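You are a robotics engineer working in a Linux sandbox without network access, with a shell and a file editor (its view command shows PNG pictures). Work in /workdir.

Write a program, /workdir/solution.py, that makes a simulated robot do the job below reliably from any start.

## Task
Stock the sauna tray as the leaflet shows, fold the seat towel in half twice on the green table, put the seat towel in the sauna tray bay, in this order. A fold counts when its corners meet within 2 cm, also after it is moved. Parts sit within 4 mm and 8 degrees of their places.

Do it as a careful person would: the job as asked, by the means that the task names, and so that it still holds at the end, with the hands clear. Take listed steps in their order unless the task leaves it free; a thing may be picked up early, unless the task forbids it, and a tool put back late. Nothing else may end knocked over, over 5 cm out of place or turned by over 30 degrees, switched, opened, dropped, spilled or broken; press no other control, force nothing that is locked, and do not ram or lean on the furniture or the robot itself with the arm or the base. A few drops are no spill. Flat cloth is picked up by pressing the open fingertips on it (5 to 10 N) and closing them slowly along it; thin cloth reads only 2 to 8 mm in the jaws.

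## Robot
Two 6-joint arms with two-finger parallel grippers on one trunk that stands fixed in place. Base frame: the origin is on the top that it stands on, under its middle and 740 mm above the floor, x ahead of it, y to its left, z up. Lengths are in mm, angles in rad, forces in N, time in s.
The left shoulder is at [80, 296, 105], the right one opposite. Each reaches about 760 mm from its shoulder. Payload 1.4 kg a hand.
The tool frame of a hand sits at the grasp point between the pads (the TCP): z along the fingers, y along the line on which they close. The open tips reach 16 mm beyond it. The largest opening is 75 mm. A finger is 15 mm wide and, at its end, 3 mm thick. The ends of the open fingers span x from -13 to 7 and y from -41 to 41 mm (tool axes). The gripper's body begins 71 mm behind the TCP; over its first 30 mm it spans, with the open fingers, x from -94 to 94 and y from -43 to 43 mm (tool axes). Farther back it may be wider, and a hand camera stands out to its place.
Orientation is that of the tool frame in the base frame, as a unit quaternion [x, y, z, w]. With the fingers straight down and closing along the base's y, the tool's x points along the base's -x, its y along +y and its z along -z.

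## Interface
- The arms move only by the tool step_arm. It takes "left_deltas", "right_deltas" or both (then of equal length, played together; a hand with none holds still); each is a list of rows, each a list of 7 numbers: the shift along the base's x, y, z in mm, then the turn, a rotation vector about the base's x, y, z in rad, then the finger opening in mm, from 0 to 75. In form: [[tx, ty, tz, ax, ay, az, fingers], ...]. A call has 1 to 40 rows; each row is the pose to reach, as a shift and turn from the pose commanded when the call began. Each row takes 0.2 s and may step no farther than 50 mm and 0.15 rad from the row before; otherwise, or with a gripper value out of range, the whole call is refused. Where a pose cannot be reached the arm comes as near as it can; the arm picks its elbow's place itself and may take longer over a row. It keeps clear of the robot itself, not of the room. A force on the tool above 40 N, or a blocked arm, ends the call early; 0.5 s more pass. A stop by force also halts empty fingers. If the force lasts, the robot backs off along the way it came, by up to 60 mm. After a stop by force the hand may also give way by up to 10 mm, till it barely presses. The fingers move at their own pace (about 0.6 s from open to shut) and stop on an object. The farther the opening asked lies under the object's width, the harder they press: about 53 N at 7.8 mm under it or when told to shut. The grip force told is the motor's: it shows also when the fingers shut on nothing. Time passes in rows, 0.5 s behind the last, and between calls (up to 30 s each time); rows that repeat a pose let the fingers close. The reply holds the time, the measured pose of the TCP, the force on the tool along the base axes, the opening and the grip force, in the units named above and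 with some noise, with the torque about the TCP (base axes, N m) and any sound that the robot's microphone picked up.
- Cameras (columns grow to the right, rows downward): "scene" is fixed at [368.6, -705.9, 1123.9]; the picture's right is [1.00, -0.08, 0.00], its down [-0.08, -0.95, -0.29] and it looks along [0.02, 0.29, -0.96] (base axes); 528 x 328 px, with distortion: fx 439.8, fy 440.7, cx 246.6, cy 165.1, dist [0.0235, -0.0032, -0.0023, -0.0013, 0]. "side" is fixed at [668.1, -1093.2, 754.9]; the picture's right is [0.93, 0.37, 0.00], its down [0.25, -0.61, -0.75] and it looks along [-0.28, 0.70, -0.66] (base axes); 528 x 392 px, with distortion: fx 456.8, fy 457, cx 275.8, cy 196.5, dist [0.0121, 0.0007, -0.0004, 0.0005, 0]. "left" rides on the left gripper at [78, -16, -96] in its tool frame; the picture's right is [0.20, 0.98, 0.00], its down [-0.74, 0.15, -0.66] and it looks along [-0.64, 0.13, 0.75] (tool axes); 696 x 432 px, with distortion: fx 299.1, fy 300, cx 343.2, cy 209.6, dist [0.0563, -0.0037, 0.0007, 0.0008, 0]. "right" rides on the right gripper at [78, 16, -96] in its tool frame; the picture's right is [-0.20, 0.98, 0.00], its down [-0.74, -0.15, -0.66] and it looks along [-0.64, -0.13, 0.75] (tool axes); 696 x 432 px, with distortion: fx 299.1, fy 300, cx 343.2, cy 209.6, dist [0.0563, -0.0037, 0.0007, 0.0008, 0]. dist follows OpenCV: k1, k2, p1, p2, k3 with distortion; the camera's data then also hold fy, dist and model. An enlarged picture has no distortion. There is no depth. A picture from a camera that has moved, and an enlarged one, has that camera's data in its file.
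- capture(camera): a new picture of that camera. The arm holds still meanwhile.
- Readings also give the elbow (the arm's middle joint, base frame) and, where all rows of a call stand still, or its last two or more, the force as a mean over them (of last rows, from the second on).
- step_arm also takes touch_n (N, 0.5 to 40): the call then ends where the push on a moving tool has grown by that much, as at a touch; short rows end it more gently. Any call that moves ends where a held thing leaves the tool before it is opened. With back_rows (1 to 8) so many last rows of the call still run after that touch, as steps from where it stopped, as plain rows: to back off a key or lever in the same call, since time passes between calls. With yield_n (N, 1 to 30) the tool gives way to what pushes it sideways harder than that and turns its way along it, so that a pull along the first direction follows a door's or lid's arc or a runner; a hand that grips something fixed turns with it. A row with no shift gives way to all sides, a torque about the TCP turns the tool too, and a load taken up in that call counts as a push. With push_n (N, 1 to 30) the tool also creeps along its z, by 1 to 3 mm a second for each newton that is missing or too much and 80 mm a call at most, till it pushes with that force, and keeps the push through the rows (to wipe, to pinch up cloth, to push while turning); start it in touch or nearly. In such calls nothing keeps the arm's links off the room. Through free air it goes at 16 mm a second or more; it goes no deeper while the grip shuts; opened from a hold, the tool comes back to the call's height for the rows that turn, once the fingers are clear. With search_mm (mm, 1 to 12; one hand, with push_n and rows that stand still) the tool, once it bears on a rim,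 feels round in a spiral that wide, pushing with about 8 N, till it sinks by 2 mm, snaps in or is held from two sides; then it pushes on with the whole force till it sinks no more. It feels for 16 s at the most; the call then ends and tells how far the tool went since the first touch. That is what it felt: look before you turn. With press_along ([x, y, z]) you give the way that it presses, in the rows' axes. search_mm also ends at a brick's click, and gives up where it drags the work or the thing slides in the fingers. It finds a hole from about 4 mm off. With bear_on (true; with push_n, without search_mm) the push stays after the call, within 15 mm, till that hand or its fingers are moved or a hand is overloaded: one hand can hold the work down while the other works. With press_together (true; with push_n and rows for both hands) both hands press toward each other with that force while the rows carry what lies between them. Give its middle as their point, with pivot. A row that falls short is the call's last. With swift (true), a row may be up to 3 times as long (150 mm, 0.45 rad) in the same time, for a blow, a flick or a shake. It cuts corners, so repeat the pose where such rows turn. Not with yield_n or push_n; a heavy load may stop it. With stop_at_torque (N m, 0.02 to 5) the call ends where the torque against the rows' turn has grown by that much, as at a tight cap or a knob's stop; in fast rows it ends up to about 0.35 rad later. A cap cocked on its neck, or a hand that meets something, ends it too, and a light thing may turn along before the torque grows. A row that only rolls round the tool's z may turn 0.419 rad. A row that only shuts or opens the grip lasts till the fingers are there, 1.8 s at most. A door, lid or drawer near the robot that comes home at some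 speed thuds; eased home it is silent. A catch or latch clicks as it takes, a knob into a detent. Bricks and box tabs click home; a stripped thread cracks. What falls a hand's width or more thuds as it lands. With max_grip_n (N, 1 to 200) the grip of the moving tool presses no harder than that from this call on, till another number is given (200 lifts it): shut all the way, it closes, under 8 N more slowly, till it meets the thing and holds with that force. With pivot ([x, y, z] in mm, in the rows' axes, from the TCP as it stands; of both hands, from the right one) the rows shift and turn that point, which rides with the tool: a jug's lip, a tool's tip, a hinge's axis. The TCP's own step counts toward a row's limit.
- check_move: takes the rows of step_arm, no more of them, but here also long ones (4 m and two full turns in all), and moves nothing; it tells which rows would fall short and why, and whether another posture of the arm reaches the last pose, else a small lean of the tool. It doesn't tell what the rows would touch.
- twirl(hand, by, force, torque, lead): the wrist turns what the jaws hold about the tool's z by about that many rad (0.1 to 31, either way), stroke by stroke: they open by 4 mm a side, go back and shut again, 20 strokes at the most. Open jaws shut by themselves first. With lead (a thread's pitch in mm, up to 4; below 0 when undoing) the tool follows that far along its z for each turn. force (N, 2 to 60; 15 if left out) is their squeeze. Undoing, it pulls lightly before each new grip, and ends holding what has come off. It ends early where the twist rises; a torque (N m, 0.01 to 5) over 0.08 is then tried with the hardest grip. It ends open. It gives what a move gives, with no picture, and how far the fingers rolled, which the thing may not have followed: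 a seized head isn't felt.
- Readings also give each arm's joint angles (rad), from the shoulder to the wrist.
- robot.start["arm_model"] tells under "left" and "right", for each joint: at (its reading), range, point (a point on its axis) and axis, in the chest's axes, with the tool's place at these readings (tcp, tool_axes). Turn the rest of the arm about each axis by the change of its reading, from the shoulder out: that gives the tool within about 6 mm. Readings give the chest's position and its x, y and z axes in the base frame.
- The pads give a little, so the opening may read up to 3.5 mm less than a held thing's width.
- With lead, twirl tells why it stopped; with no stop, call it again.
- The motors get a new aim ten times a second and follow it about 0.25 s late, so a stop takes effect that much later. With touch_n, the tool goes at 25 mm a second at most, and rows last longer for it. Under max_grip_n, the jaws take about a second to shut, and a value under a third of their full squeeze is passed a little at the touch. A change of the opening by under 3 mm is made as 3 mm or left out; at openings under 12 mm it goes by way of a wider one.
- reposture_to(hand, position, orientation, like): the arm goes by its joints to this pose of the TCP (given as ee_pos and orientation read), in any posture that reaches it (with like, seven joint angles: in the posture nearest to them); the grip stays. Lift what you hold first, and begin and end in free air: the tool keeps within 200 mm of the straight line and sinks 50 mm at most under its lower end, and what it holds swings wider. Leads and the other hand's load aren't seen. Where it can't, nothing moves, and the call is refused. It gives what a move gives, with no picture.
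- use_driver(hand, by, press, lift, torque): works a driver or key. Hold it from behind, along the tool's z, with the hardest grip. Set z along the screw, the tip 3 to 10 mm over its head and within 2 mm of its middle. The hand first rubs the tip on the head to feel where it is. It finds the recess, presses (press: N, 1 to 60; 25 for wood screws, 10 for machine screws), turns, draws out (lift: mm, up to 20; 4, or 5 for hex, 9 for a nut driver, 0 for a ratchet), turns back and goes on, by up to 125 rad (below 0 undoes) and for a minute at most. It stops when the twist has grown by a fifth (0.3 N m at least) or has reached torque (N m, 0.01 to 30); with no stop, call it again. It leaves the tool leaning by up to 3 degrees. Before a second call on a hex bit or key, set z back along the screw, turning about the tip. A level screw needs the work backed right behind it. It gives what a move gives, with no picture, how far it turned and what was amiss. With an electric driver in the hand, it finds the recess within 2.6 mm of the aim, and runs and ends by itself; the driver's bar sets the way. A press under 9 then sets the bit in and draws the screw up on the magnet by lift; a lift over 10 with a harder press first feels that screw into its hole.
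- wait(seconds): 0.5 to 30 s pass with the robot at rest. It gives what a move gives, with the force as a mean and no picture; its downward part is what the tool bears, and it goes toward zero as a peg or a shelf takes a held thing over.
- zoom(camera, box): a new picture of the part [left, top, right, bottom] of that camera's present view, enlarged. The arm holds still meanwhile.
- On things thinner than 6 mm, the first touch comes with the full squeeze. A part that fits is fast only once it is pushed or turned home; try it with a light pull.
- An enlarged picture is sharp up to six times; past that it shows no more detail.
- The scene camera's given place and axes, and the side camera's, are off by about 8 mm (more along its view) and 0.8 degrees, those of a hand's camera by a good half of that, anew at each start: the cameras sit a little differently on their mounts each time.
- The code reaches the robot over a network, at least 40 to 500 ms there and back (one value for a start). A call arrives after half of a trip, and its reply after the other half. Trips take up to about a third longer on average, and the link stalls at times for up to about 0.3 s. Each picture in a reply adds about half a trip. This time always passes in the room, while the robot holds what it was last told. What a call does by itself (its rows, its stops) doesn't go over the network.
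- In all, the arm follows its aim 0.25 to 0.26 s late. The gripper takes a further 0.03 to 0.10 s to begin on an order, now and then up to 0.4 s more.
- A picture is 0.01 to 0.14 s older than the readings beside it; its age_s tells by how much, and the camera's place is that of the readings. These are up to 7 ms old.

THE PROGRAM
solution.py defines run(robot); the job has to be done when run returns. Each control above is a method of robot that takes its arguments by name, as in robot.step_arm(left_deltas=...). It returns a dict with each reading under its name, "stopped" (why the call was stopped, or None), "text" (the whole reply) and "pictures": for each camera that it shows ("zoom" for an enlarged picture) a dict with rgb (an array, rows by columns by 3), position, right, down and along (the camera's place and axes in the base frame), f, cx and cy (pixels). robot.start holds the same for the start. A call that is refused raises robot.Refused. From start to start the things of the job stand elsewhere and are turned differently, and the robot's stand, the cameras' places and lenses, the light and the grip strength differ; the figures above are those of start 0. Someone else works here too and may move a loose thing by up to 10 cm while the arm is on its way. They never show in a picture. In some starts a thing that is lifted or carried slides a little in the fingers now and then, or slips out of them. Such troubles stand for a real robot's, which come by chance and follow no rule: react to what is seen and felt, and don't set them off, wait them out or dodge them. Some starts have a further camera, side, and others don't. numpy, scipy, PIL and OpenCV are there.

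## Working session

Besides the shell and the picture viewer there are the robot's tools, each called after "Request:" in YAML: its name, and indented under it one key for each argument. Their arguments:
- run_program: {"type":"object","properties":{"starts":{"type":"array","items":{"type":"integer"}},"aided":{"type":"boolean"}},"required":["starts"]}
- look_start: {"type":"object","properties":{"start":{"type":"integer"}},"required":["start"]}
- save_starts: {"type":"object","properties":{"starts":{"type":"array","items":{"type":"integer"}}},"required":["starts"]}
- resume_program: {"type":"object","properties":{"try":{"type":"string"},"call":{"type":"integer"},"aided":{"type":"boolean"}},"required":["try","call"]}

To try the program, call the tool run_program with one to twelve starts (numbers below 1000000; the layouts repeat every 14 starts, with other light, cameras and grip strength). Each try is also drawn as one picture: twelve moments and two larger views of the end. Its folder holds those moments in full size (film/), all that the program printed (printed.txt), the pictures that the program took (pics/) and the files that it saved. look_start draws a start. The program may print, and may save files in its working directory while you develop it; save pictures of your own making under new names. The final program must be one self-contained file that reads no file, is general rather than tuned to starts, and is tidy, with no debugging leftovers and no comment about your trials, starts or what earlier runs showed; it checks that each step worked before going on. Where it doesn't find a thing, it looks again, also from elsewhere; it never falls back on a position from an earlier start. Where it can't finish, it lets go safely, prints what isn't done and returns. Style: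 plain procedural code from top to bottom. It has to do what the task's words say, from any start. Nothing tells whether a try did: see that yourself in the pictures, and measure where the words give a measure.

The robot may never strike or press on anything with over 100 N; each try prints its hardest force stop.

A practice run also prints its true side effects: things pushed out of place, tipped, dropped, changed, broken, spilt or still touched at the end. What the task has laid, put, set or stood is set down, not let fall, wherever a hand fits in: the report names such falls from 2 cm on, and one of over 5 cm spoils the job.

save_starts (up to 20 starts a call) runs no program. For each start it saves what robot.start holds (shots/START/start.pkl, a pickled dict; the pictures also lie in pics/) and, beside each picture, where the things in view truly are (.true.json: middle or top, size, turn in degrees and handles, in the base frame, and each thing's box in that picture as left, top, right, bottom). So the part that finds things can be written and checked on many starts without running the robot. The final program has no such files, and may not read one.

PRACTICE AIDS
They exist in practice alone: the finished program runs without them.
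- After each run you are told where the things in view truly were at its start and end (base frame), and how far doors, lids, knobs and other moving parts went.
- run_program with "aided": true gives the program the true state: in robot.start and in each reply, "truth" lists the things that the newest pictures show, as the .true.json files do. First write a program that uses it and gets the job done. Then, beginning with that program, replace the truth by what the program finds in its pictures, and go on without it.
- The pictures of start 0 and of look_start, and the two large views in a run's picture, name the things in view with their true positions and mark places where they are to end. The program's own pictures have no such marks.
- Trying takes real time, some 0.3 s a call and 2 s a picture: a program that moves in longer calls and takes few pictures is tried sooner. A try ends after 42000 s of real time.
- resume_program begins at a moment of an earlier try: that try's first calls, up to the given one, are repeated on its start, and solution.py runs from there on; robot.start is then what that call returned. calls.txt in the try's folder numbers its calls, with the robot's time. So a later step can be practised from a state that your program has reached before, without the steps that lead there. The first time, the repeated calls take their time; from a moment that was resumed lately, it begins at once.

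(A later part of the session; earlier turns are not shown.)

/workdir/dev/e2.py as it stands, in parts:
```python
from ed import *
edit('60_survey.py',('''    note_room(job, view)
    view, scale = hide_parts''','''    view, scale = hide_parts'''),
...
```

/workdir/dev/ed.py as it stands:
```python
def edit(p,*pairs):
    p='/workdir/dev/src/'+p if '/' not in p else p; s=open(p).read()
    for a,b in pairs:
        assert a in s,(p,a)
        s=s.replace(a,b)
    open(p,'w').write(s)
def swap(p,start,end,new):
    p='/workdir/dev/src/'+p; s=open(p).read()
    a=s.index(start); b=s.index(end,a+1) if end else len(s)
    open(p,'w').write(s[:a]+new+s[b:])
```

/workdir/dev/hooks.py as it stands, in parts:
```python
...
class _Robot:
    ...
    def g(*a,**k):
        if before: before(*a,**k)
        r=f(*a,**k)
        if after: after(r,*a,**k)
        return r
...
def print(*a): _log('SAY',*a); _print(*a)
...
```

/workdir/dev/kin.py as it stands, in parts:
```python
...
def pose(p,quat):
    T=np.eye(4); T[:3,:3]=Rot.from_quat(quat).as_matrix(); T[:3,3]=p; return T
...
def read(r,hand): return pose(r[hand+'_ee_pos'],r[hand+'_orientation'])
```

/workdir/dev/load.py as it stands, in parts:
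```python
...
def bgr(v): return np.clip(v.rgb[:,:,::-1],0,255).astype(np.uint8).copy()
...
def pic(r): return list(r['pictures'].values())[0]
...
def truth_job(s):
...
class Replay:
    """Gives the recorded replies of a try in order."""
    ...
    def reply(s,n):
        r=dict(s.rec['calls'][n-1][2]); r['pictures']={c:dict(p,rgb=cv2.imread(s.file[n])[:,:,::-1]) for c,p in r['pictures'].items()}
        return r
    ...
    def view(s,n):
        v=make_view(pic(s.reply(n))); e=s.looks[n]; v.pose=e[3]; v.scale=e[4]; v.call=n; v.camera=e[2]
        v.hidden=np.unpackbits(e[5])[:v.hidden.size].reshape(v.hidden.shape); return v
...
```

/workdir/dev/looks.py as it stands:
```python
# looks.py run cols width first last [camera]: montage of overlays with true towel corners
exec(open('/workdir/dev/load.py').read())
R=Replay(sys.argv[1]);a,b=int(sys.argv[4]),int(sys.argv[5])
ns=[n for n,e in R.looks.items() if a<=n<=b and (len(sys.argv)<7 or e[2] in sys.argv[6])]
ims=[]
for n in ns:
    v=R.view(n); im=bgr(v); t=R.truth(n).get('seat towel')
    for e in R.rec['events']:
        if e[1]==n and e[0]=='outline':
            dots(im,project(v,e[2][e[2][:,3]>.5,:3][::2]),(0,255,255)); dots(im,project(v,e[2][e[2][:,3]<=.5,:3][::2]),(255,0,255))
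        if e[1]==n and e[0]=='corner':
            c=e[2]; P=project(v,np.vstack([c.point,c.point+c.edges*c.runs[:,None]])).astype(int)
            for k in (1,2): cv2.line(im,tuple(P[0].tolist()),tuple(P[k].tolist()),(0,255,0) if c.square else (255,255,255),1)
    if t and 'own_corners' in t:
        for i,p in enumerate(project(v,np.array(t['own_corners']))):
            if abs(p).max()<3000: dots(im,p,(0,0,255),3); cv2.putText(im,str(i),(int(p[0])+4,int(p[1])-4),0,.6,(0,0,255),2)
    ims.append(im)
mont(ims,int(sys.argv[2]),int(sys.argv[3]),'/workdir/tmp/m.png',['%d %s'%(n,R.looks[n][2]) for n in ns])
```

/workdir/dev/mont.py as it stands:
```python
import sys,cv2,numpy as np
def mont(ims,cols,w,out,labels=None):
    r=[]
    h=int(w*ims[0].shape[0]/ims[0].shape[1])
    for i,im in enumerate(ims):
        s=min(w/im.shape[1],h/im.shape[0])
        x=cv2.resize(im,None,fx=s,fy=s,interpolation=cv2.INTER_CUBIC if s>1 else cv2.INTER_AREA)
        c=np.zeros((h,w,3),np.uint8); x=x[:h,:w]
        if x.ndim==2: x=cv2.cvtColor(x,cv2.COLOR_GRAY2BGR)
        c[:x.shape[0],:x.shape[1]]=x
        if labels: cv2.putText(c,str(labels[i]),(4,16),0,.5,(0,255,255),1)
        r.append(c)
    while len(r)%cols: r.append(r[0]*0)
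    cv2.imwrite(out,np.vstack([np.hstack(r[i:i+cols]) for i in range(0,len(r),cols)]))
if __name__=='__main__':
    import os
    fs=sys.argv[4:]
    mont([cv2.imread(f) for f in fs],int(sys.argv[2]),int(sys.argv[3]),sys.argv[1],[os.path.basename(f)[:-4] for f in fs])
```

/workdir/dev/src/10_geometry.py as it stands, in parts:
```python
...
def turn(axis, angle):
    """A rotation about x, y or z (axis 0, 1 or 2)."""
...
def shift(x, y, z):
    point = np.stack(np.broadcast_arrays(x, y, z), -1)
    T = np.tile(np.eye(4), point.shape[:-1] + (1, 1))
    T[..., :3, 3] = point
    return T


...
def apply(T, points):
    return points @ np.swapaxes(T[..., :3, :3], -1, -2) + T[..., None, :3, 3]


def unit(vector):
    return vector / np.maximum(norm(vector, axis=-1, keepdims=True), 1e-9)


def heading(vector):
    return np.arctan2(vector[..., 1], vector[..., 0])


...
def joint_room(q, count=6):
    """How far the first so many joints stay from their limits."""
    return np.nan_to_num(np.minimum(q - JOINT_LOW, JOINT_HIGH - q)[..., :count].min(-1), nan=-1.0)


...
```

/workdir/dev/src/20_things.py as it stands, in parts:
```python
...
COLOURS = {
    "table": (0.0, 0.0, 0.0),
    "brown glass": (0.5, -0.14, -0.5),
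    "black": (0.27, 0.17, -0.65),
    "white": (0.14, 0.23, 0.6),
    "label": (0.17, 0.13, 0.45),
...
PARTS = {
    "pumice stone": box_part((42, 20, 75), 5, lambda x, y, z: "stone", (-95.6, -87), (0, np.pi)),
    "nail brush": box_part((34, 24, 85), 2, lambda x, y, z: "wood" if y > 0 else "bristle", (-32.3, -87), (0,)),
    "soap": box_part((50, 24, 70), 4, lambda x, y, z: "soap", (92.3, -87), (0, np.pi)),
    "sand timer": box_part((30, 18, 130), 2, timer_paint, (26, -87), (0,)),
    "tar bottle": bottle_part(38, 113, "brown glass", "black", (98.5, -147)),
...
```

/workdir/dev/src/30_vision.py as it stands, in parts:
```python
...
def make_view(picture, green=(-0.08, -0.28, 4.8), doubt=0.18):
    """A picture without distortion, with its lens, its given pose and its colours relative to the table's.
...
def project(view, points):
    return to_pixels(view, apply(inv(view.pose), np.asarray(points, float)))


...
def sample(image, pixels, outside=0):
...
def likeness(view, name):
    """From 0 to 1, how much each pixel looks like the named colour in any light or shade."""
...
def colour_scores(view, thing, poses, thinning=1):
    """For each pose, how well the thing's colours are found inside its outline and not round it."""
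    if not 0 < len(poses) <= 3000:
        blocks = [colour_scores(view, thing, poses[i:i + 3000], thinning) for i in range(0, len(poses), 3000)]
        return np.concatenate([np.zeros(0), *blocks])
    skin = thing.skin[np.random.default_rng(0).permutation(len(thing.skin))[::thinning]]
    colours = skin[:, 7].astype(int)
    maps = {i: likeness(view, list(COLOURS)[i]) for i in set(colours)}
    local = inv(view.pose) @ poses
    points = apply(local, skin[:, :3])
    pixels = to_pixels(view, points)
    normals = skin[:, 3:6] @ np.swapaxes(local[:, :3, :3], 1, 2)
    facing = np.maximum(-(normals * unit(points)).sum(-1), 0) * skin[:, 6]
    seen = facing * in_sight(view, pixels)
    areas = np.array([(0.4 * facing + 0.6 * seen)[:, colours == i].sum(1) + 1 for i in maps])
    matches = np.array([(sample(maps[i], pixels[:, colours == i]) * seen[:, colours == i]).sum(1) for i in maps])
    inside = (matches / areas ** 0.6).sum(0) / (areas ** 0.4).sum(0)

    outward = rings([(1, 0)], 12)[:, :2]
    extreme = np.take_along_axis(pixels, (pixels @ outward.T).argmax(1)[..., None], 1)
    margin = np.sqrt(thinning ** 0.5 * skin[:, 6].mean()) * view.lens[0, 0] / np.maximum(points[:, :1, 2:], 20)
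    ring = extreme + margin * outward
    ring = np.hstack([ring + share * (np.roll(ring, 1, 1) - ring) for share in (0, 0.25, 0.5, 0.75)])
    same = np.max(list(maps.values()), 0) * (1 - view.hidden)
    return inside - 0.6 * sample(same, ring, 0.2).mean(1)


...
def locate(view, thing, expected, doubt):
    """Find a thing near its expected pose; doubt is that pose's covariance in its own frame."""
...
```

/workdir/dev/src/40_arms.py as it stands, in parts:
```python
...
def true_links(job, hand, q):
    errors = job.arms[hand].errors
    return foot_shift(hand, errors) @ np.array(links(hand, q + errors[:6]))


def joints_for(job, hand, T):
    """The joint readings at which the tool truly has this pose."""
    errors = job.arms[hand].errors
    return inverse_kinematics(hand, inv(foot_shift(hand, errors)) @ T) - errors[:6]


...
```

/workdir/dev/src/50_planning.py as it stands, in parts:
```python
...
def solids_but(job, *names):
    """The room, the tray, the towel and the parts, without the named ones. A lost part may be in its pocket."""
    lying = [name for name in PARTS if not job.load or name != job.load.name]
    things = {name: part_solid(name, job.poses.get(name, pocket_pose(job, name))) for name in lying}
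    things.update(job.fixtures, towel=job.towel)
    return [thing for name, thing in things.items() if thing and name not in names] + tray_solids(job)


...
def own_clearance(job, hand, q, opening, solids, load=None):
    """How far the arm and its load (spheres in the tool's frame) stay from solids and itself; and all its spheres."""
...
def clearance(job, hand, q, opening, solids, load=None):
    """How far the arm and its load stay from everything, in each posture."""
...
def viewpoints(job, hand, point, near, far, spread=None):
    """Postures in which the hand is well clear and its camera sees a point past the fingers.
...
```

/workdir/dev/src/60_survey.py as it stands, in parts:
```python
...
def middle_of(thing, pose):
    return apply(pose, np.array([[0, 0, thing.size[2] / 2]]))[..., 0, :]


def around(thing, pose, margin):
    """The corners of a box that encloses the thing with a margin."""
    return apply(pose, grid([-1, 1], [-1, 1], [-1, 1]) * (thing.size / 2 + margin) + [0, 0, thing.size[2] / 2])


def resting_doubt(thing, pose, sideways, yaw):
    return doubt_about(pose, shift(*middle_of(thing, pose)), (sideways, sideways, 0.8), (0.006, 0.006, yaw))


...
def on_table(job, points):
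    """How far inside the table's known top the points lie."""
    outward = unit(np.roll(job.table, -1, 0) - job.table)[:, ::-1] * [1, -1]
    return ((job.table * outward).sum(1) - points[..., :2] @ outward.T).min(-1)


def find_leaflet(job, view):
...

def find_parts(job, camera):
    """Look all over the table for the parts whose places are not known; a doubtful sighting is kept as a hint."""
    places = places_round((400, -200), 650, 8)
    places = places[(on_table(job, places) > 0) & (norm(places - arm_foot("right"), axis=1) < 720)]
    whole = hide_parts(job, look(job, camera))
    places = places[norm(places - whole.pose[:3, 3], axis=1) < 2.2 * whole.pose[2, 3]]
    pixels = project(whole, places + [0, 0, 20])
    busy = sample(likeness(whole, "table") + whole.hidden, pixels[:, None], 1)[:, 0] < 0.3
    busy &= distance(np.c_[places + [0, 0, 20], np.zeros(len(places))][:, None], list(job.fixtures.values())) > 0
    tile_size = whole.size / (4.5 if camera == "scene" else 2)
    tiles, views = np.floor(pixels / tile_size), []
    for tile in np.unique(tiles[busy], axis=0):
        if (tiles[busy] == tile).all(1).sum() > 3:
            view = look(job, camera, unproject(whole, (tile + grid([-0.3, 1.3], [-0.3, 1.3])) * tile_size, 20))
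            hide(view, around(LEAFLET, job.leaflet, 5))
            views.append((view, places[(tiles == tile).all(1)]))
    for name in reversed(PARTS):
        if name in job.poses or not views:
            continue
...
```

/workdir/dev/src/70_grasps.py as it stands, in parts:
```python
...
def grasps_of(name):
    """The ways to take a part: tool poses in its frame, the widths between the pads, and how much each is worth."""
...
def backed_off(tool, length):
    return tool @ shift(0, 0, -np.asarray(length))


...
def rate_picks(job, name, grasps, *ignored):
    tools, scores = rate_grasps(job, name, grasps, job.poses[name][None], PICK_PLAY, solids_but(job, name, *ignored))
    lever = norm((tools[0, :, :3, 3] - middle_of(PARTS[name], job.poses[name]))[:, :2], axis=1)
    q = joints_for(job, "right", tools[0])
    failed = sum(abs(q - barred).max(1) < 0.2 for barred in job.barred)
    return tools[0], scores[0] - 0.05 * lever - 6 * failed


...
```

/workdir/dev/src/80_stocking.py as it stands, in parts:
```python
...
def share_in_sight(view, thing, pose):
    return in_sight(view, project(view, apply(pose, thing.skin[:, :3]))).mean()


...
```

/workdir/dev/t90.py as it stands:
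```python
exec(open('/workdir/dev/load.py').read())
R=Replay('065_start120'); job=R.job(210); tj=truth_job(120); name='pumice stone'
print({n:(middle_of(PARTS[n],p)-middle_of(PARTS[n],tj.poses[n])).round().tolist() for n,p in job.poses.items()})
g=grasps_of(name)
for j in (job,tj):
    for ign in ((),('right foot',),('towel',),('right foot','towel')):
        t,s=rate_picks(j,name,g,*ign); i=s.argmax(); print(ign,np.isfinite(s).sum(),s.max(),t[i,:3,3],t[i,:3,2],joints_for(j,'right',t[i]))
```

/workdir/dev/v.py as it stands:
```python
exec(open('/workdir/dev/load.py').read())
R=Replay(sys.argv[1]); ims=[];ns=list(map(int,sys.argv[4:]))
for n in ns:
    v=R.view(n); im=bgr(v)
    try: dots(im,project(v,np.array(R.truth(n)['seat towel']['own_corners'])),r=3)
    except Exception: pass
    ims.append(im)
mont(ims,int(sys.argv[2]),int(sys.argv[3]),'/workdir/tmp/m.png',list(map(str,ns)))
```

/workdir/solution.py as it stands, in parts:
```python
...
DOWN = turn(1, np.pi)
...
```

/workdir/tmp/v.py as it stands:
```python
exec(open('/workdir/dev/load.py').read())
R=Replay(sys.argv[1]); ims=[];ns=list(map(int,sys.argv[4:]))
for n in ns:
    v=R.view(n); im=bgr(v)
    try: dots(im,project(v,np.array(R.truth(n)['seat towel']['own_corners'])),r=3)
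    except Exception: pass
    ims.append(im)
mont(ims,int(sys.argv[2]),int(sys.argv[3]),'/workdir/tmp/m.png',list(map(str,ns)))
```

```bash
cd /workdir/dev; cat >> t90.py <<'E'
print()
for j in (tj,job):
  P=j.poses[name]; S=solids_but(j,name)
  for side in (0,1,2,3):
    for tilt in (12,0,-12,-24,-30,-36,-42,-48):
      for h in (59,35):
        T=P@turn(2,side*np.pi/2)@shift(0,0,h)@turn(1,-np.radians(tilt))@DOWN; out=[]
        for back,up in ((0,0),(0,19),(0,38),(28,0),(55,0)):
            q=joints_for(j,'right',shift(0,0,up)@backed_off(T,back)); w=(20,42)[side%2]+16*(up==0)
            out.append('%4.0f/%3.0f/%3.0f'%(400*joint_room(q),own_clearance(j,'right',q,w,[])[0],clearance(j,'right',q,w,S)))
        if joint_room(joints_for(j,'right',T))>-0.3 and own_clearance(j,'right',joints_for(j,'right',T),w,[])[0]>-12: print(side,tilt,h,' '.join(out),joints_for(j,'right',T))
  print()
E
python t90.py | tail -n +10; python v.py 065_start120 3 500 8 95 106 2>&1 | tail -1; python looks.py 065_start120 4 400 10 21
```

```text
0 -24 59   96/ -9/ -9   61/ -4/ -4   28/  1/  1   51/  1/  1   11/ 11/ 11 [ 0.6  -0.11  2.35  1.3   1.7  -0.3 ]
0 -30 59   84/ -5/ -5   50/ -4/ -4   17/  2/  2   40/  4/  4    0/  0/  0 [ 0.62  0.    2.32  1.33  1.72 -0.27]
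0 -30 35  128/-11/-19   93/ -7/ -7   59/ -4/ -4   82/  2/  2   40/ 10/ 10 [ 0.62  0.06  2.37  1.22  1.72 -0.27]
0 -36 59   72/ -4/ -5   38/ -2/ -2    5/  3/  3   29/  7/  7  -11/-11/-11 [ 0.64  0.11  2.29  1.36  1.74 -0.24]
0 -36 35  114/ -7/-29   80/ -3/-10   47/ -3/ -3   69/  4/ -6   28/ 15/ 15 [ 0.64  0.17  2.33  1.25  1.74 -0.24]
0 -42 59   59/ -3/-14   26/ -0/ -0   -6/ -6/ -6   16/ 11/  7  -23/-23/-23 [ 0.65  0.21  2.26  1.39  1.75 -0.21]
0 -42 35  100/ -2/-31   67/ -2/-19   35/ -1/ -1   55/  7/-17   14/ 14/  3 [ 0.65  0.28  2.29  1.29  1.75 -0.21]
0 -48 59   45/ -1/-23   14/  2/ -4  -18/-18/-18    3/  3/ -4  -36/-36/-36 [ 0.66  0.31  2.23  1.42  1.77 -0.18]
0 -48 35   84/  3/-41   53/ -1/-28   22/  1/ -9   41/ 11/-28    0/  0/-10 [ 0.66  0.38  2.25  1.33  1.77 -0.18]
3 0 35  170/-12/-12  135/-10/-10  103/ -8/ -8  120/-12/-12   76/-10/-10 [-0.03 -0.55  2.58  1.11  1.57  0.61]
3 -12 59  115/ -5/ -5   81/ -2/ -2   49/ -2/ -2   70/ -2/ -2   29/  1/  1 [-0.16 -0.35  2.43  1.25  1.47  0.48]
3 -12 35  161/ -1/ -1  124/ -0/ -0   90/ -1/ -1  112/  0/  0   68/  3/  3 [-0.16 -0.32  2.51  1.13  1.47  0.48]
3 -24 59   98/  2/  2   63/  2/  2   30/ -1/ -1   53/  5/  5   13/  8/  8 [-0.23 -0.14  2.38  1.29  1.41  0.38]
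3 -24 35  144/  9/  9  107/  7/  7   72/  3/  3   96/ 12/ 12   53/ 14/ 14 [-0.23 -0.09  2.44  1.18  1.41  0.38]
3 -30 59   88/  5/  5   53/  3/  3   20/ -1/ -1   44/  7/  7    3/  3/  3 [-0.26 -0.03  2.35  1.32  1.38  0.34]
3 -30 35  133/ 13/ -1   97/ 10/  9   62/  4/  4   86/ 16/ -1   44/ 18/ 18 [-0.26  0.03  2.4   1.2   1.38  0.34]
3 -36 59   77/  7/  3   43/  4/  4    9/ -2/ -2   33/  9/  6   -7/ -7/ -7 [-0.28  0.08  2.32  1.34  1.36  0.3 ]
3 -36 35  121/ 12/-10   86/ 13/ -0   52/  5/  5   75/ 20/-10   33/ 22/  3 [-0.28  0.14  2.37  1.23  1.36  0.3 ]
3 -42 59   65/  8/ -9   32/  4/ -3   -1/ -3/ -3   22/ 11/-11  -18/-18/-18 [-0.3   0.18  2.29  1.37  1.34  0.26]
3 -42 35  107/ 11/-22   74/ 15/-12   40/  6/ -5   62/ 24/-17   21/ 21/-15 [-0.3   0.25  2.33  1.27  1.34  0.26]
3 -48 59   53/  9/-17   20/  4/-12  -12/-12/-12   11/ 11/-21  -29/-29/-29 [-0.31  0.28  2.26  1.4   1.33  0.23]
3 -48 35   93/ 11/-22   61/ 16/-19   29/  6/-12   49/ 26/-29    8/  8/-29 [-0.31  0.36  2.29  1.3   1.33  0.23]

0 -30 59   79/ -7/ -7   45/ -6/ -6   12/ -3/ -3   36/  2/  2   -4/ -4/ -4 [ 0.35  0.    2.31  1.34  1.61 -0.09]
0 -36 59   67/ -5/ -5   33/ -4/ -4    0/ -4/ -4   24/  6/  6  -15/-15/-15 [ 0.36  0.11  2.28  1.37  1.62 -0.08]
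0 -36 35  109/ -9/-24   75/ -4/ -5   42/ -5/ -5   65/  4/ -1   23/ 15/ 15 [ 0.36  0.17  2.32  1.26  1.62 -0.08]
0 -42 59   54/ -3/ -9   21/ -1/ -1  -11/-11/-11   12/ 11/ 11  -28/-28/-28 [ 0.36  0.21  2.25  1.4   1.63 -0.07]
0 -42 35   95/ -3/-33   62/ -3/-14   30/ -2/ -2   51/  7/-12   10/ 10/  8 [ 0.36  0.28  2.28  1.3   1.63 -0.07]
0 -48 59   40/ -1/-18    9/  1/  1  -22/-22/-22   -1/ -1/ -1  -40/-40/-40 [ 0.37  0.32  2.21  1.44  1.63 -0.06]
0 -48 35   79/  3/-36   48/ -1/-23   17/  1/ -4   36/ 12/-24   -4/ -4/ -6 [ 0.37  0.39  2.24  1.34  1.63 -0.06]
3 -36 35  134/ -8/ -8   96/-10/-10   59/-14/-14   86/ -4/ -9   44/ -1/ -1 [-0.62  0.02  2.49  1.2   1.28  0.41]
3 -42 35  127/ -3/ -6   90/ -6/ -6   53/-11/-11   80/  1/-14   38/  4/-13 [-0.65  0.14  2.46  1.22  1.26  0.36]
3 -48 59   73/-11/-11   38/-11/-11    3/-12/-12   30/ -6/-13   -9/ -9/ -9 [-0.67  0.17  2.4   1.35  1.24  0.31]
3 -48 35  119/ -1/ -6   83/ -3/ -6   47/ -9/ -9   72/  5/-14   31/  9/-17 [-0.67  0.25  2.43  1.24  1.24  0.31]

IndexError: list index out of range
```

View /workdir/tmp/m.png

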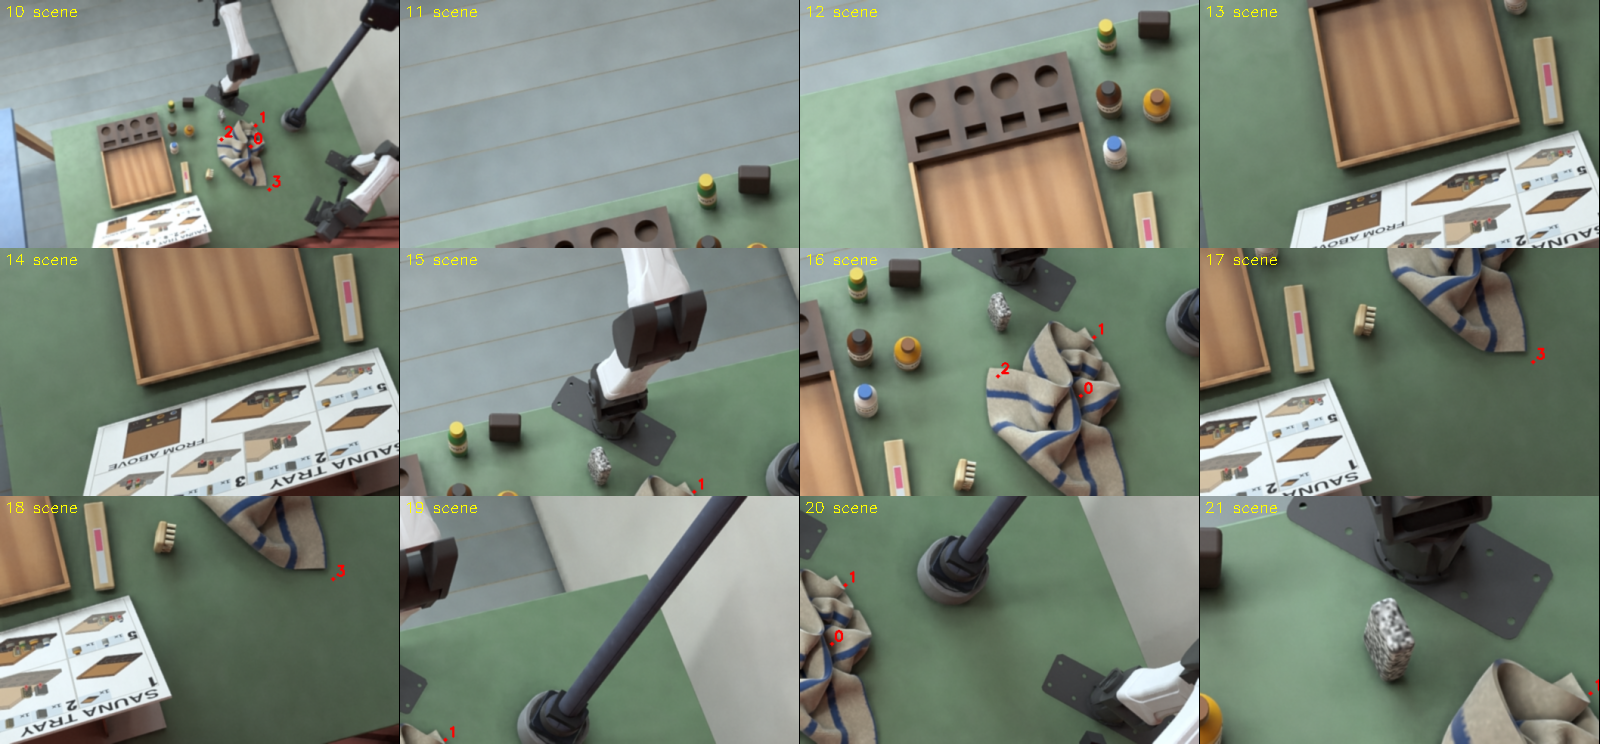

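```bash
cd /workdir/dev; grep "pumice" ../runs/065_start120/log.txt | grep locate | cut -c1-150| head -22; cat > t91.py <<'E'
exec(open('/workdir/dev/load.py').read())
R=Replay('065_start120'); tj=truth_job(120)
for n in (59,77,210):
    job=R.job(n); print(on_table(job,tj.poses['birch bottle'][:3,3]),{k:(middle_of(PARTS[k],p)-middle_of(PARTS[k],tj.poses[k])).round().tolist()+[round(np.degrees(heading(p[:3,0])))] for k,p in job.poses.items()})
p=PARTS['birch bottle']; P=tj.poses['birch bottle']; ims=[]
for n in R.looks:
    if n>210: break
    v=R.view(n)
    if share_in_sight(v,p,P)>0.8 and (v.camera=='scene' or n>80):
        f=locate(v,p,P,resting_doubt(p,P,6,.1)); print(n,v.camera,'%.2f col %.2f share %.2f'%(v.scale,f.colour,f.share),(f.pose-P)[:3,3],'table-like',sample(likeness(v,'table'),project(v,f.pose[None,:3,3]+[0,0,20])[:,None])[0,0])
E
python t91.py
```

```text
57 t9   locate 57 scene pumice stone col 0.71 share 0.43 moved -3.4 -0.1 0.1 | 0.0 0.0 5.7 err -11.3 -25.0 -0.4
57 t9   locate 57 scene pumice stone col 0.68 share 0.47 moved -1.3 1.6 0.0 | 0.0 -0.0 -6.5 err -10.0 -23.8 -0.5
57 t9   locate 57 scene pumice stone col 0.67 share 0.49 moved -1.4 0.1 0.0 | -0.0 0.0 3.3 err -17.4 -23.9 -0.5
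57 t9   locate 57 scene pumice stone col 0.71 share 0.50 moved 2.1 1.1 -0.0 | 0.0 -0.0 -1.6 err -14.8 -26.1 -0.5
89 t80   locate 89 scene pumice stone col 0.72 share 0.43 moved 2.3 -1.3 -0.6 | 0.0 -0.1 -4.2 err -6.3 -6.1 -1.1
222 t154   locate 222 scene pumice stone col 0.69 share 0.46 moved 2.4 -2.4 -0.6 | -0.1 -0.1 -0.1 err -5.7 -7.0 -1.2
354 t230   locate 354 scene pumice stone col 0.69 share 0.37 moved 4.0 0.7 -0.8 | 0.1 -0.1 0.5 err -5.7 -3.6 -1.4
486 t313   locate 486 scene pumice stone col 0.69 share 0.36 moved 4.0 0.8 -0.8 | 0.1 -0.1 0.9 err -5.7 -3.6 -1.4
617 t386   locate 617 scene pumice stone col 0.72 share 0.43 moved 2.3 -1.3 -0.6 | 0.0 -0.1 -4.1 err -6.3 -6.1 -1.1
751 t459   locate 751 scene pumice stone col 0.70 share 0.43 moved 4.3 -0.3 -0.9 | 0.0 -0.1 3.3 err -5.0 -4.4 -1.4
881 t532   locate 881 scene pumice stone col 0.72 share 0.43 moved 2.3 -1.3 -0.6 | 0.0 -0.1 -4.1 err -6.3 -6.1 -1.1
57.38072882294273 {'lotion bottle': [-1.0, -15.0, -1.0, -1], 'honey bottle': [-2.0, -17.0, -0.0, 0], 'tar bottle': [-1.0, -16.0, -1.0, 0], 'sand timer': [-3.0, -14.0, -0.0, -51], 'soap': [-1.0, -19.0, 0.0, 121], 'nail brush': [-6.0, -15.0, -1.0, -157], 'pumice stone': [-15.0, -26.0, -1.0, 28]}
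42.35999412833468 {'lotion bottle': [3.0, 0.0, -1.0, -2], 'honey bottle': [3.0, 1.0, -0.0, -1], 'tar bottle': [2.0, 1.0, -1.0, -1], 'sand timer': [3.0, 1.0, -0.0, -52], 'soap': [2.0, 0.0, 0.0, 120], 'nail brush': [1.0, 1.0, -1.0, -158], 'pumice stone': [-9.0, -6.0, -1.0, 27]}
42.35999412833468 {'lotion bottle': [-3.0, -2.0, -2.0, -3], 'honey bottle': [-3.0, -1.0, -1.0, -1], 'tar bottle': [2.0, 1.0, -1.0, -1], 'sand timer': [3.0, 1.0, -0.0, -52], 'soap': [2.0, 0.0, 0.0, 120], 'nail brush': [-1.0, -2.0, -1.0, -159], 'pumice stone': [-9.0, -6.0, -1.0, 27]}
7 scene 0.29 col 0.06 share 0.67 [ -4.34 -20.7    0.1 ] table-like 0.33966723
8 scene 0.62 col 0.23 share 0.77 [ -4.33 -20.83   0.1 ] table-like 0.15122227
9 scene 0.29 col 0.05 share 0.68 [ -0.79 -18.12   0.07] table-like 0.3089677
10 scene 0.29 col 0.05 share 0.68 [ -0.83 -18.08   0.06] table-like 0.30556872
11 scene 0.80 col 0.21 share 0.74 [ -0.6  -17.92   0.06] table-like 0.062033974
12 scene 0.85 col 0.18 share 0.76 [ -0.45 -17.81   0.05] table-like 0.055751786
15 scene 0.80 col 0.20 share 0.74 [ -0.77 -18.01   0.06] table-like 0.050289802
16 scene 0.85 col 0.25 share 0.73 [ -0.49 -17.84   0.05] table-like 0.082481556
44 scene 1.54 col 0.29 share 0.67 [ -0.6  -17.83   0.06] table-like 0.026705079
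48 scene 1.84 col 0.31 share 0.66 [ -0.61 -17.69   0.05] table-like 0.021906517
49 scene 1.78 col 0.24 share 0.65 [ -0.64 -17.75   0.04] table-like 0.0320251
58 scene 0.29 col 0.06 share 0.68 [ -0.78 -18.06   0.06] table-like 0.33623043
59 scene 0.67 col 0.27 share 0.76 [ -0.45 -18.06   0.06] table-like 0.19081369
80 scene 0.29 col 0.04 share 0.75 [ 1.3  -0.72 -0.02] table-like 0.29754388
81 scene 0.61 col 0.19 share 0.80 [ 1.64  0.24 -0.03] table-like 0.12975895
82 scene 0.29 col 0.04 share 0.75 [ 1.29 -0.76 -0.02] table-like 0.29747772
87 scene 1.78 col 0.25 share 0.67 [ 1.57  0.52 -0.05] table-like 0.030488478
90 scene 0.29 col 0.04 share 0.75 [ 1.29 -0.73 -0.02] table-like 0.29874754
91 scene 0.80 col 0.10 share 0.75 [ 1.62  0.33 -0.03] table-like 0.022310514
92 scene 0.85 col 0.17 share 0.76 [ 1.8   0.52 -0.03] table-like 0.057069726
95 scene 0.85 col 0.25 share 0.74 [ 1.68  0.44 -0.04] table-like 0.08550054
108 right 0.88 col 0.30 share 0.66 [-0.79 -0.12 -0.53] table-like 0.68661886
109 right 1.36 col 0.25 share 0.62 [-0.65 -0.31 -0.59] table-like 0.6922601
116 right 2.30 col 0.15 share 0.15 [-1.02 -1.59 -0.09] table-like 0.7171214
133 right 0.86 col 0.37 share 0.68 [-0.01 -0.05 -0.33] table-like 0.6081082
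134 right 1.52 col 0.25 share 0.65 [ 0.25 -0.01 -0.33] table-like 0.5857887
142 right 2.63 col 0.03 share 0.09 [ 6.55 -3.67  0.03] table-like 0.0056925407
```

```bash
cd /workdir/dev; cat > t92.py <<'E'
exec(open('/workdir/dev/load.py').read())
R=Replay('065_start120'); job=R.job(210); tj=truth_job(120); name='pumice stone'; g=grasps_of(name); P=tj.poses[name]
job.poses['birch bottle']=tj.poses['birch bottle']
for d in (0,-4):
  for a in (-0.6,-0.45,-0.3,-0.15,0,0.15,0.3,0.45,0.6):
    job.poses[name]=shift(d,0,0)@P@turn(2,a); t,s=rate_picks(job,name,g); i=s.argmax(); print(d,a,np.isfinite(s).sum(),'%.1f'%s.max(),g.width[i],t[i,:3,3],t[i,:3,2],joints_for(job,'right',t[i]))
job.poses[name]=P; pts=around(PARTS[name],P,10)
for f in (lambda:viewpoints(job,'right',pts.mean(0),230,300),lambda:viewpoints(job,'right',pts.mean(0),230,300,pts)):
    try: q=f(); print(len(q),q[:3],true_links(job,'right',q[:3])[3][:,:3,3])
    except Trouble as e: print(e)
p=PARTS['birch bottle']; ims=[]
for n in (87,95,109,134):
    v=R.view(n); P=tj.poses['birch bottle']; P=locate(v,p,P,resting_doubt(p,P,6,.1)).pose
    pts=apply(P,p.skin[:,:3]); vis=((p.skin[:,3:6]@P[:3,:3].T)*unit(v.pose[:3,3]-pts)).sum(1)>0.5; col=sample(v.colour,project(v,pts))
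    print(n,v.green,{list(COLOURS)[int(i)]:np.median(col[vis&(p.skin[:,7]==i)],0).round(2).tolist() for i in set(p.skin[:,7])})
    c=project(v,middle_of(p,P)[None])[0].astype(int); h=int(70*v.scale); sl=np.s_[max(c[1]-h,0):c[1]+h,max(c[0]-h,0):c[0]+h]
    ims+=[cv2.resize(x,(200,200)) for x in [bgr(v)[sl]]+[cv2.cvtColor(np.uint8(255*likeness(v,k)[sl]),cv2.COLOR_GRAY2BGR) for k in ('green','yellow','label')]]
mont(ims,8,200,'/workdir/tmp/m.png',['']*16)
E
python t92.py 2>&1 | sed 's/\(\.[0-9][0-9]\)[0-9]*/\1/g'
```

```text
numpy/_core/fromnumeric.py:3860: RuntimeWarning: Mean of empty slice.
  return _methods._mean(a, axis=axis, dtype=dtype,
numpy/_core/_methods.py:136: RuntimeWarning: invalid value encountered in divide
  ret = um.true_divide(
0 -0.6 0 -inf 20.0 [ 144.52 -281.19   51.5 ] [-0. -0.  1.] [0.11 2.13 2.16 1.98 1.55 0.22]
0 -0.45 0 -inf 20.0 [ 145.11 -282.57   51.5 ] [-0. -0.  1.] [-0.06  2.12  2.16  1.99  1.55  0.54]
0 -0.3 0 -inf 20.0 [ 145.89 -283.85   51.5 ] [-0. -0.  1.] [-0.2   2.11  2.16  2.01  1.55  0.83]
0 -0.15 0 -inf 20.0 [ 146.86 -285.     51.5 ] [-0. -0.  1.] [-0.29  2.09  2.16  2.03  1.55  1.07]
0 0 1 2.9 42.0 [ 154.  -278.    27.5] [-0.32  0.24 -0.91] [-0.24 -0.08  2.46  1.14  1.39  0.39]
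0 0.15 5 4.6 42.0 [ 154.  -278.    35.5] [-0.36  0.19 -0.91] [-0.16 -0.07  2.41  1.18  1.42  0.33]
0 0.3 9 5.0 42.0 [ 154.  -278.    43.5] [-0.29  0.1  -0.95] [-0.06 -0.18  2.41  1.2   1.47  0.29]
0 0.45 2 -1.2 42.0 [ 154.  -278.    59.5] [-0.4   0.08 -0.91] [-0.   -0.08  2.32  1.3   1.47  0.2 ]
0 0.6 0 -inf 20.0 [ 153.54 -287.99   51.5 ] [-0. -0.  1.] [-0.35  1.97  2.12 -4.1   1.55  1.88]
-4 -0.6 0 -inf 20.0 [ 140.52 -281.19   51.5 ] [-0. -0.  1.] [0.12 2.14 2.16 1.97 1.55 0.21]
-4 -0.45 0 -inf 20.0 [ 141.11 -282.57   51.5 ] [-0. -0.  1.] [-0.07  2.13  2.16  1.98  1.55  0.55]
-4 -0.3 0 -inf 20.0 [ 141.89 -283.85   51.5 ] [-0. -0.  1.] [-0.21  2.12  2.16  1.99  1.55  0.84]
-4 -0.15 0 -inf 20.0 [ 142.86 -285.     51.5 ] [-0. -0.  1.] [-0.31  2.1   2.16  2.02  1.55  1.09]
-4 0 0 -inf 20.0 [ 143.98 -285.99   51.5 ] [-0. -0.  1.] [-0.36  2.07  2.15  2.05  1.55  1.29]
-4 0.15 1 3.0 42.0 [ 150.  -278.    27.5] [-0.36  0.19 -0.91] [-0.17 -0.06  2.45  1.15  1.42  0.32]
-4 0.3 2 3.7 42.0 [ 150.  -278.    35.5] [-0.38  0.14 -0.91] [-0.08 -0.06  2.41  1.19  1.45  0.26]
-4 0.45 0 -inf 20.0 [ 148.05 -287.81   51.5 ] [-0. -0.  1.] [-0.38  2.    2.13 -4.15  1.55  1.76]
-4 0.6 0 -inf 20.0 [ 149.54 -287.99   51.5 ] [-0. -0.  1.] [-0.36  1.98  2.13 -4.12  1.55  1.89]
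the right camera can't get a view
172 [[-0.42 -0.55  2.05  1.39  1.38  1.21]
 [-0.11 -0.5   2.03  1.38  1.27  1.03]
 [-0.15 -0.43  1.91  1.43  1.38  1.14]] [[ 238.53 -301.8   176.82]
 [ 231.66 -233.92  181.39]
 [ 252.06 -259.94  196.29]]
87 [-0.18 -0.16  4.99] {'label': [nan, nan, nan], 'green': [-0.25, -0.41, -0.99], 'yellow': [0.23, -0.46, 0.25]}
95 [-0.19 -0.19  4.78] {'label': [nan, nan, nan], 'green': [-0.17, -0.44, -0.86], 'yellow': [0.25, -0.43, 0.46]}
109 [-0.16 -0.2   4.83] {'label': [0.18, 0.0, -0.12], 'green': [-0.31, -0.34, -0.89], 'yellow': [0.23, -0.40, 0.43]}
134 [-0.17 -0.18  4.91] {'label': [nan, nan, nan], 'green': [-0.37, -0.37, -0.94], 'yellow': [0.21, -0.36, 0.43]}
```

View /workdir/tmp/m.png

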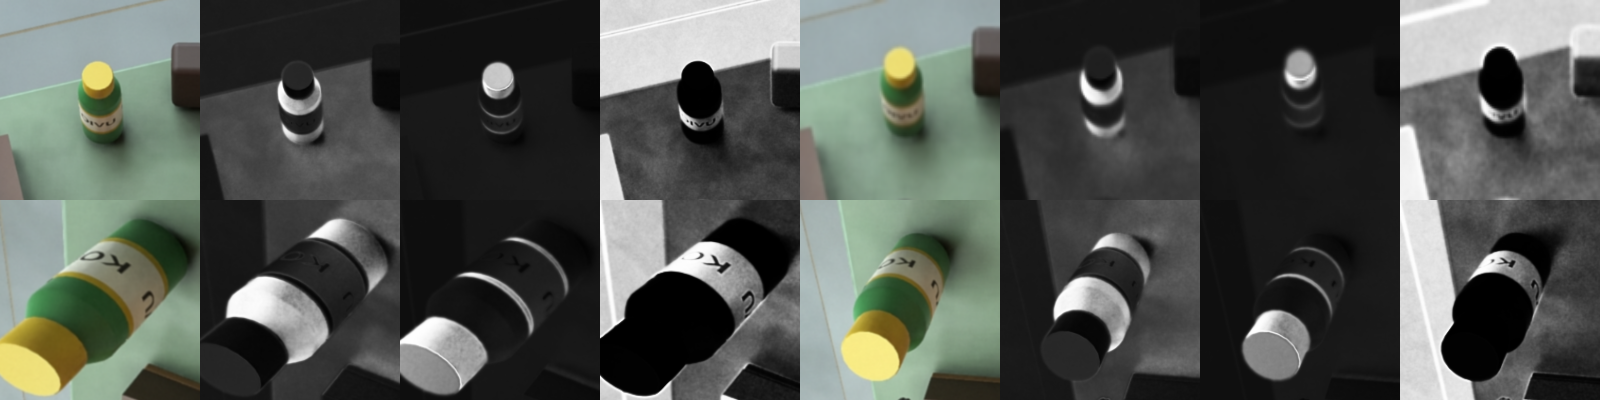

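```bash
cd /workdir/dev; cat > t93.py <<'E'
# rank of the true pose among the survey's candidates
exec(open('/workdir/dev/load.py').read())
for f in sys.argv[1:]:
    R=Replay(f); s=int(f.split('start')[1]); tj=truth_job(s); n0=[k[0] for k in R.rec['states'] if k[1]=='find_parts'][0]; job=R.job(n0); R.i=n0
    out=[]; _distinct=distinct
    def distinct(thing,poses,scores,spacing,count):
        name=[n for n,p in PARTS.items() if p is thing][0]
        if name not in tj.poses: return []
        ch=_distinct(thing,poses,scores,spacing,12); ok=norm(middle_of(thing,poses)-middle_of(thing,tj.poses[name]),axis=1)<38
        r=[i for i,p in enumerate(ch) if norm(middle_of(thing,p)-middle_of(thing,tj.poses[name]))<38]
        out.append('%s %s %.2f/%.2f'%(name[:4],r[:1],scores[ok].max(initial=-1),scores[~ok].max(initial=-1)))
        if r: job.poses[name]=ch[r[0]]
        return []
    tiles=[n for n in R.looks if n0+1<n<min(e[1] for e in R.rec['events'] if e[0]=='locate' and e[1]>n0)]
    def look(job,camera,points=None):
        n=n0+1
        if points is not None: n=min(tiles,key=lambda n:norm(project(R.view(n),points).mean(0)-R.view(n).size/2))
        o=R.view(n); v=make_view(pic(R.reply(n)),job.cameras['scene'].green,0.13); v.pose,v.scale,v.hidden=o.pose,o.scale,o.hidden; return v
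    find_leaflet(job,look(job,'scene')); t0=time.time(); find_parts(job,'scene'); distinct=_distinct; print(s,' '.join(out),'%.0fs'%(time.time()-t0),flush=True)
E
run(){ (python t93.py 065_start112 065_start116 065_start117 065_start118 063_start113 063_start119 > ../tmp/a.txt 2>&1 & python t93.py 065_start120 065_start121 065_start122 065_start123 063_start124 > ../tmp/b.txt 2>&1; wait); cat ../tmp/a.txt ../tmp/b.txt; }
run; python - <<'E'
from ed import *
edit('30_vision.py',("""    same = np.max(list(maps.values()), 0) * (1 - view.hidden)
""","""    shares = np.bincount(thing.skin[:, 7].astype(int), thing.skin[:, 6])
    same = np.max([likeness(view, name) for name, share in zip(COLOURS, shares) if share > 0.8 * shares.max()], 0) * (1 - view.hidden)
"""),("how well the thing's colours are found inside its outline and not round it","how well the thing's colours are found inside its outline, and its main colour not round it"))
edit('60_survey.py',("""    pixels = project(whole, places + [0, 0, 20])
    busy = sample(likeness(whole, "table") + whole.hidden, pixels[:, None], 1)[:, 0] < 0.3
""","""    pixels = project(whole, places[:, None] + [[0, 0, 20], [0, 0, 40]])
    busy = sample(likeness(whole, "table") + whole.hidden, pixels, 1).min(1) < 0.3
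"""),("np.floor(pixels / tile_size)","np.floor(pixels[:, 0] / tile_size)"))
E
echo; run
```

```text
Traceback (most recent call last):
  File "/workdir/dev/t93.py", line 19, in <module>
    find_leaflet(job,look(job,'scene')); t0=time.time(); find_parts(job,'scene'); distinct=_distinct; print(s,' '.join(out),'%.0fs'%(time.time()-t0),flush=True)
    ~~~~~~~~~~~~^^^^^^^^^^^^^^^^^^^^^^^
  File "/workdir/dev/src/60_survey.py", line 98, in find_leaflet
    for pose in distinct(LEAFLET, poses, colour_scores(view, LEAFLET, poses, 2), 60, 4)), key=merit, default=None)
                ~~~~~~~~^^^^^^^^^^^^^^^^^^^^^^^^^^^^^^^^^^^^^^^^^^^^^^^^^^^^^^^^^^^^^^^
  File "/workdir/dev/t93.py", line 7, in distinct
    name=[n for n,p in PARTS.items() if p is thing][0]
         ~~~~~~~~~~~~~~~~~~~~~~~~~~~~~~~~~~~~~~~~~~^^^
IndexError: list index out of range
Traceback (most recent call last):
  File "/workdir/dev/t93.py", line 19, in <module>
    find_leaflet(job,look(job,'scene')); t0=time.time(); find_parts(job,'scene'); distinct=_distinct; print(s,' '.join(out),'%.0fs'%(time.time()-t0),flush=True)
    ~~~~~~~~~~~~^^^^^^^^^^^^^^^^^^^^^^^
  File "/workdir/dev/src/60_survey.py", line 98, in find_leaflet
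    for pose in distinct(LEAFLET, poses, colour_scores(view, LEAFLET, poses, 2), 60, 4)), key=merit, default=None)
                ~~~~~~~~^^^^^^^^^^^^^^^^^^^^^^^^^^^^^^^^^^^^^^^^^^^^^^^^^^^^^^^^^^^^^^^
  File "/workdir/dev/t93.py", line 7, in distinct
    name=[n for n,p in PARTS.items() if p is thing][0]
         ~~~~~~~~~~~~~~~~~~~~~~~~~~~~~~~~~~~~~~~~~~^^^
IndexError: list index out of range

Traceback (most recent call last):
  File "/workdir/dev/t93.py", line 19, in <module>
    find_leaflet(job,look(job,'scene')); t0=time.time(); find_parts(job,'scene'); distinct=_distinct; print(s,' '.join(out),'%.0fs'%(time.time()-t0),flush=True)
    ~~~~~~~~~~~~^^^^^^^^^^^^^^^^^^^^^^^
  File "/workdir/dev/src/60_survey.py", line 98, in find_leaflet
    for pose in distinct(LEAFLET, poses, colour_scores(view, LEAFLET, poses, 2), 60, 4)), key=merit, default=None)
                ~~~~~~~~^^^^^^^^^^^^^^^^^^^^^^^^^^^^^^^^^^^^^^^^^^^^^^^^^^^^^^^^^^^^^^^
  File "/workdir/dev/t93.py", line 7, in distinct
    name=[n for n,p in PARTS.items() if p is thing][0]
         ~~~~~~~~~~~~~~~~~~~~~~~~~~~~~~~~~~~~~~~~~~^^^
IndexError: list index out of range
Traceback (most recent call last):
  File "/workdir/dev/t93.py", line 19, in <module>
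    find_leaflet(job,look(job,'scene')); t0=time.time(); find_parts(job,'scene'); distinct=_distinct; print(s,' '.join(out),'%.0fs'%(time.time()-t0),flush=True)
    ~~~~~~~~~~~~^^^^^^^^^^^^^^^^^^^^^^^
  File "/workdir/dev/src/60_survey.py", line 98, in find_leaflet
    for pose in distinct(LEAFLET, poses, colour_scores(view, LEAFLET, poses, 2), 60, 4)), key=merit, default=None)
                ~~~~~~~~^^^^^^^^^^^^^^^^^^^^^^^^^^^^^^^^^^^^^^^^^^^^^^^^^^^^^^^^^^^^^^^
  File "/workdir/dev/t93.py", line 7, in distinct
    name=[n for n,p in PARTS.items() if p is thing][0]
         ~~~~~~~~~~~~~~~~~~~~~~~~~~~~~~~~~~~~~~~~~~^^^
IndexError: list index out of range
```

```bash
cd /workdir/dev; sed -i 's/^        name=\[n for n,p in PARTS/        if thing is LEAFLET: return _distinct(thing,poses,scores,spacing,count)\n&/' t93.py
run(){ (python t93.py 065_start112 065_start116 065_start117 065_start118 063_start113 063_start119 > ../tmp/a.txt 2>&1 & python t93.py 065_start120 065_start121 065_start122 065_start123 063_start124 > ../tmp/b.txt 2>&1; wait); tail -qn 7 ../tmp/a.txt ../tmp/b.txt | cut -c1-200; }
run; echo; sed -i 's/share > 0.8 \* shares.max()/share > 0.0 * shares.max()/' src/30_vision.py; run;  sed -i 's/share > 0.0 \* shares.max()/share > 0.8 * shares.max()/' src/30_vision.py
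```

```text
117 loti [0] 0.72/0.59 hone [0] 0.57/0.48 birc [0] 0.60/0.37 tar  [0] 0.63/0.53 sand [0] 0.70/0.65 soap [0] 0.81/0.68 nail [10] 0.53/0.63 pumi [0] 0.64/0.53 14s
118 loti [0] 0.88/0.71 hone [0] 0.68/0.53 birc [0] 0.64/0.45 tar  [0] 0.74/0.56 sand [0] 0.57/0.49 soap [0] 0.87/0.80 nail [0] 0.70/0.61 pumi [0] 0.86/0.81 11s
Traceback (most recent call last):
  File "/workdir/dev/t93.py", line 4, in <module>
    R=Replay(f); s=int(f.split('start')[1]); tj=truth_job(s); n0=[k[0] for k in R.rec['states'] if k[1]=='find_parts'][0]; job=R.job(n0); R.i=n0
                                                                 ~~~~~~~~~~~~~~~~~~~~~~~~~~~~~~~~~~~~~~~~~~~~~~~~~~~~~^^^
IndexError: list index out of range
122 loti [0] 0.86/0.55 hone [0] 0.73/0.47 birc [0] 0.57/0.39 tar  [0] 0.73/0.49 sand [0] 0.58/0.55 soap [0] 0.80/0.71 nail [4] 0.58/0.66 pumi [0] 0.84/0.71 14s
123 loti [0] 0.88/0.55 hone [0] 0.83/0.45 birc [0] 0.69/0.43 tar  [0] 0.68/0.56 sand [0] 0.70/0.64 soap [0] 0.82/0.68 nail [0] 0.74/0.55 pumi [0] 0.78/0.38 11s
Traceback (most recent call last):
  File "/workdir/dev/t93.py", line 4, in <module>
    R=Replay(f); s=int(f.split('start')[1]); tj=truth_job(s); n0=[k[0] for k in R.rec['states'] if k[1]=='find_parts'][0]; job=R.job(n0); R.i=n0
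                                                                 ~~~~~~~~~~~~~~~~~~~~~~~~~~~~~~~~~~~~~~~~~~~~~~~~~~~~~^^^
IndexError: list index out of range

117 loti [0] 0.65/0.43 hone [0] 0.51/0.33 birc [0] 0.58/0.27 tar  [0] 0.55/0.49 sand [0] 0.70/0.65 soap [0] 0.81/0.68 nail [1] 0.50/0.53 pumi [0] 0.64/0.53 14s
118 loti [0] 0.82/0.62 hone [0] 0.61/0.35 birc [0] 0.45/0.33 tar  [0] 0.65/0.38 sand [0] 0.57/0.48 soap [0] 0.87/0.80 nail [0] 0.65/0.55 pumi [0] 0.86/0.81 10s
Traceback (most recent call last):
  File "/workdir/dev/t93.py", line 4, in <module>
    R=Replay(f); s=int(f.split('start')[1]); tj=truth_job(s); n0=[k[0] for k in R.rec['states'] if k[1]=='find_parts'][0]; job=R.job(n0); R.i=n0
                                                                 ~~~~~~~~~~~~~~~~~~~~~~~~~~~~~~~~~~~~~~~~~~~~~~~~~~~~~^^^
IndexError: list index out of range
122 loti [0] 0.75/0.46 hone [0] 0.62/0.31 birc [0] 0.57/0.25 tar  [0] 0.67/0.39 sand [0] 0.58/0.54 soap [0] 0.80/0.71 nail [4] 0.58/0.66 pumi [0] 0.84/0.71 14s
123 loti [0] 0.78/0.39 hone [0] 0.75/0.29 birc [0] 0.69/0.27 tar  [0] 0.61/0.48 sand [0] 0.70/0.60 soap [0] 0.82/0.68 nail [0] 0.67/0.51 pumi [0] 0.78/0.38 11s
Traceback (most recent call last):
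  File "/workdir/dev/t93.py", line 4, in <module>
    R=Replay(f); s=int(f.split('start')[1]); tj=truth_job(s); n0=[k[0] for k in R.rec['states'] if k[1]=='find_parts'][0]; job=R.job(n0); R.i=n0
                                                                 ~~~~~~~~~~~~~~~~~~~~~~~~~~~~~~~~~~~~~~~~~~~~~~~~~~~~~^^^
IndexError: list index out of range
```

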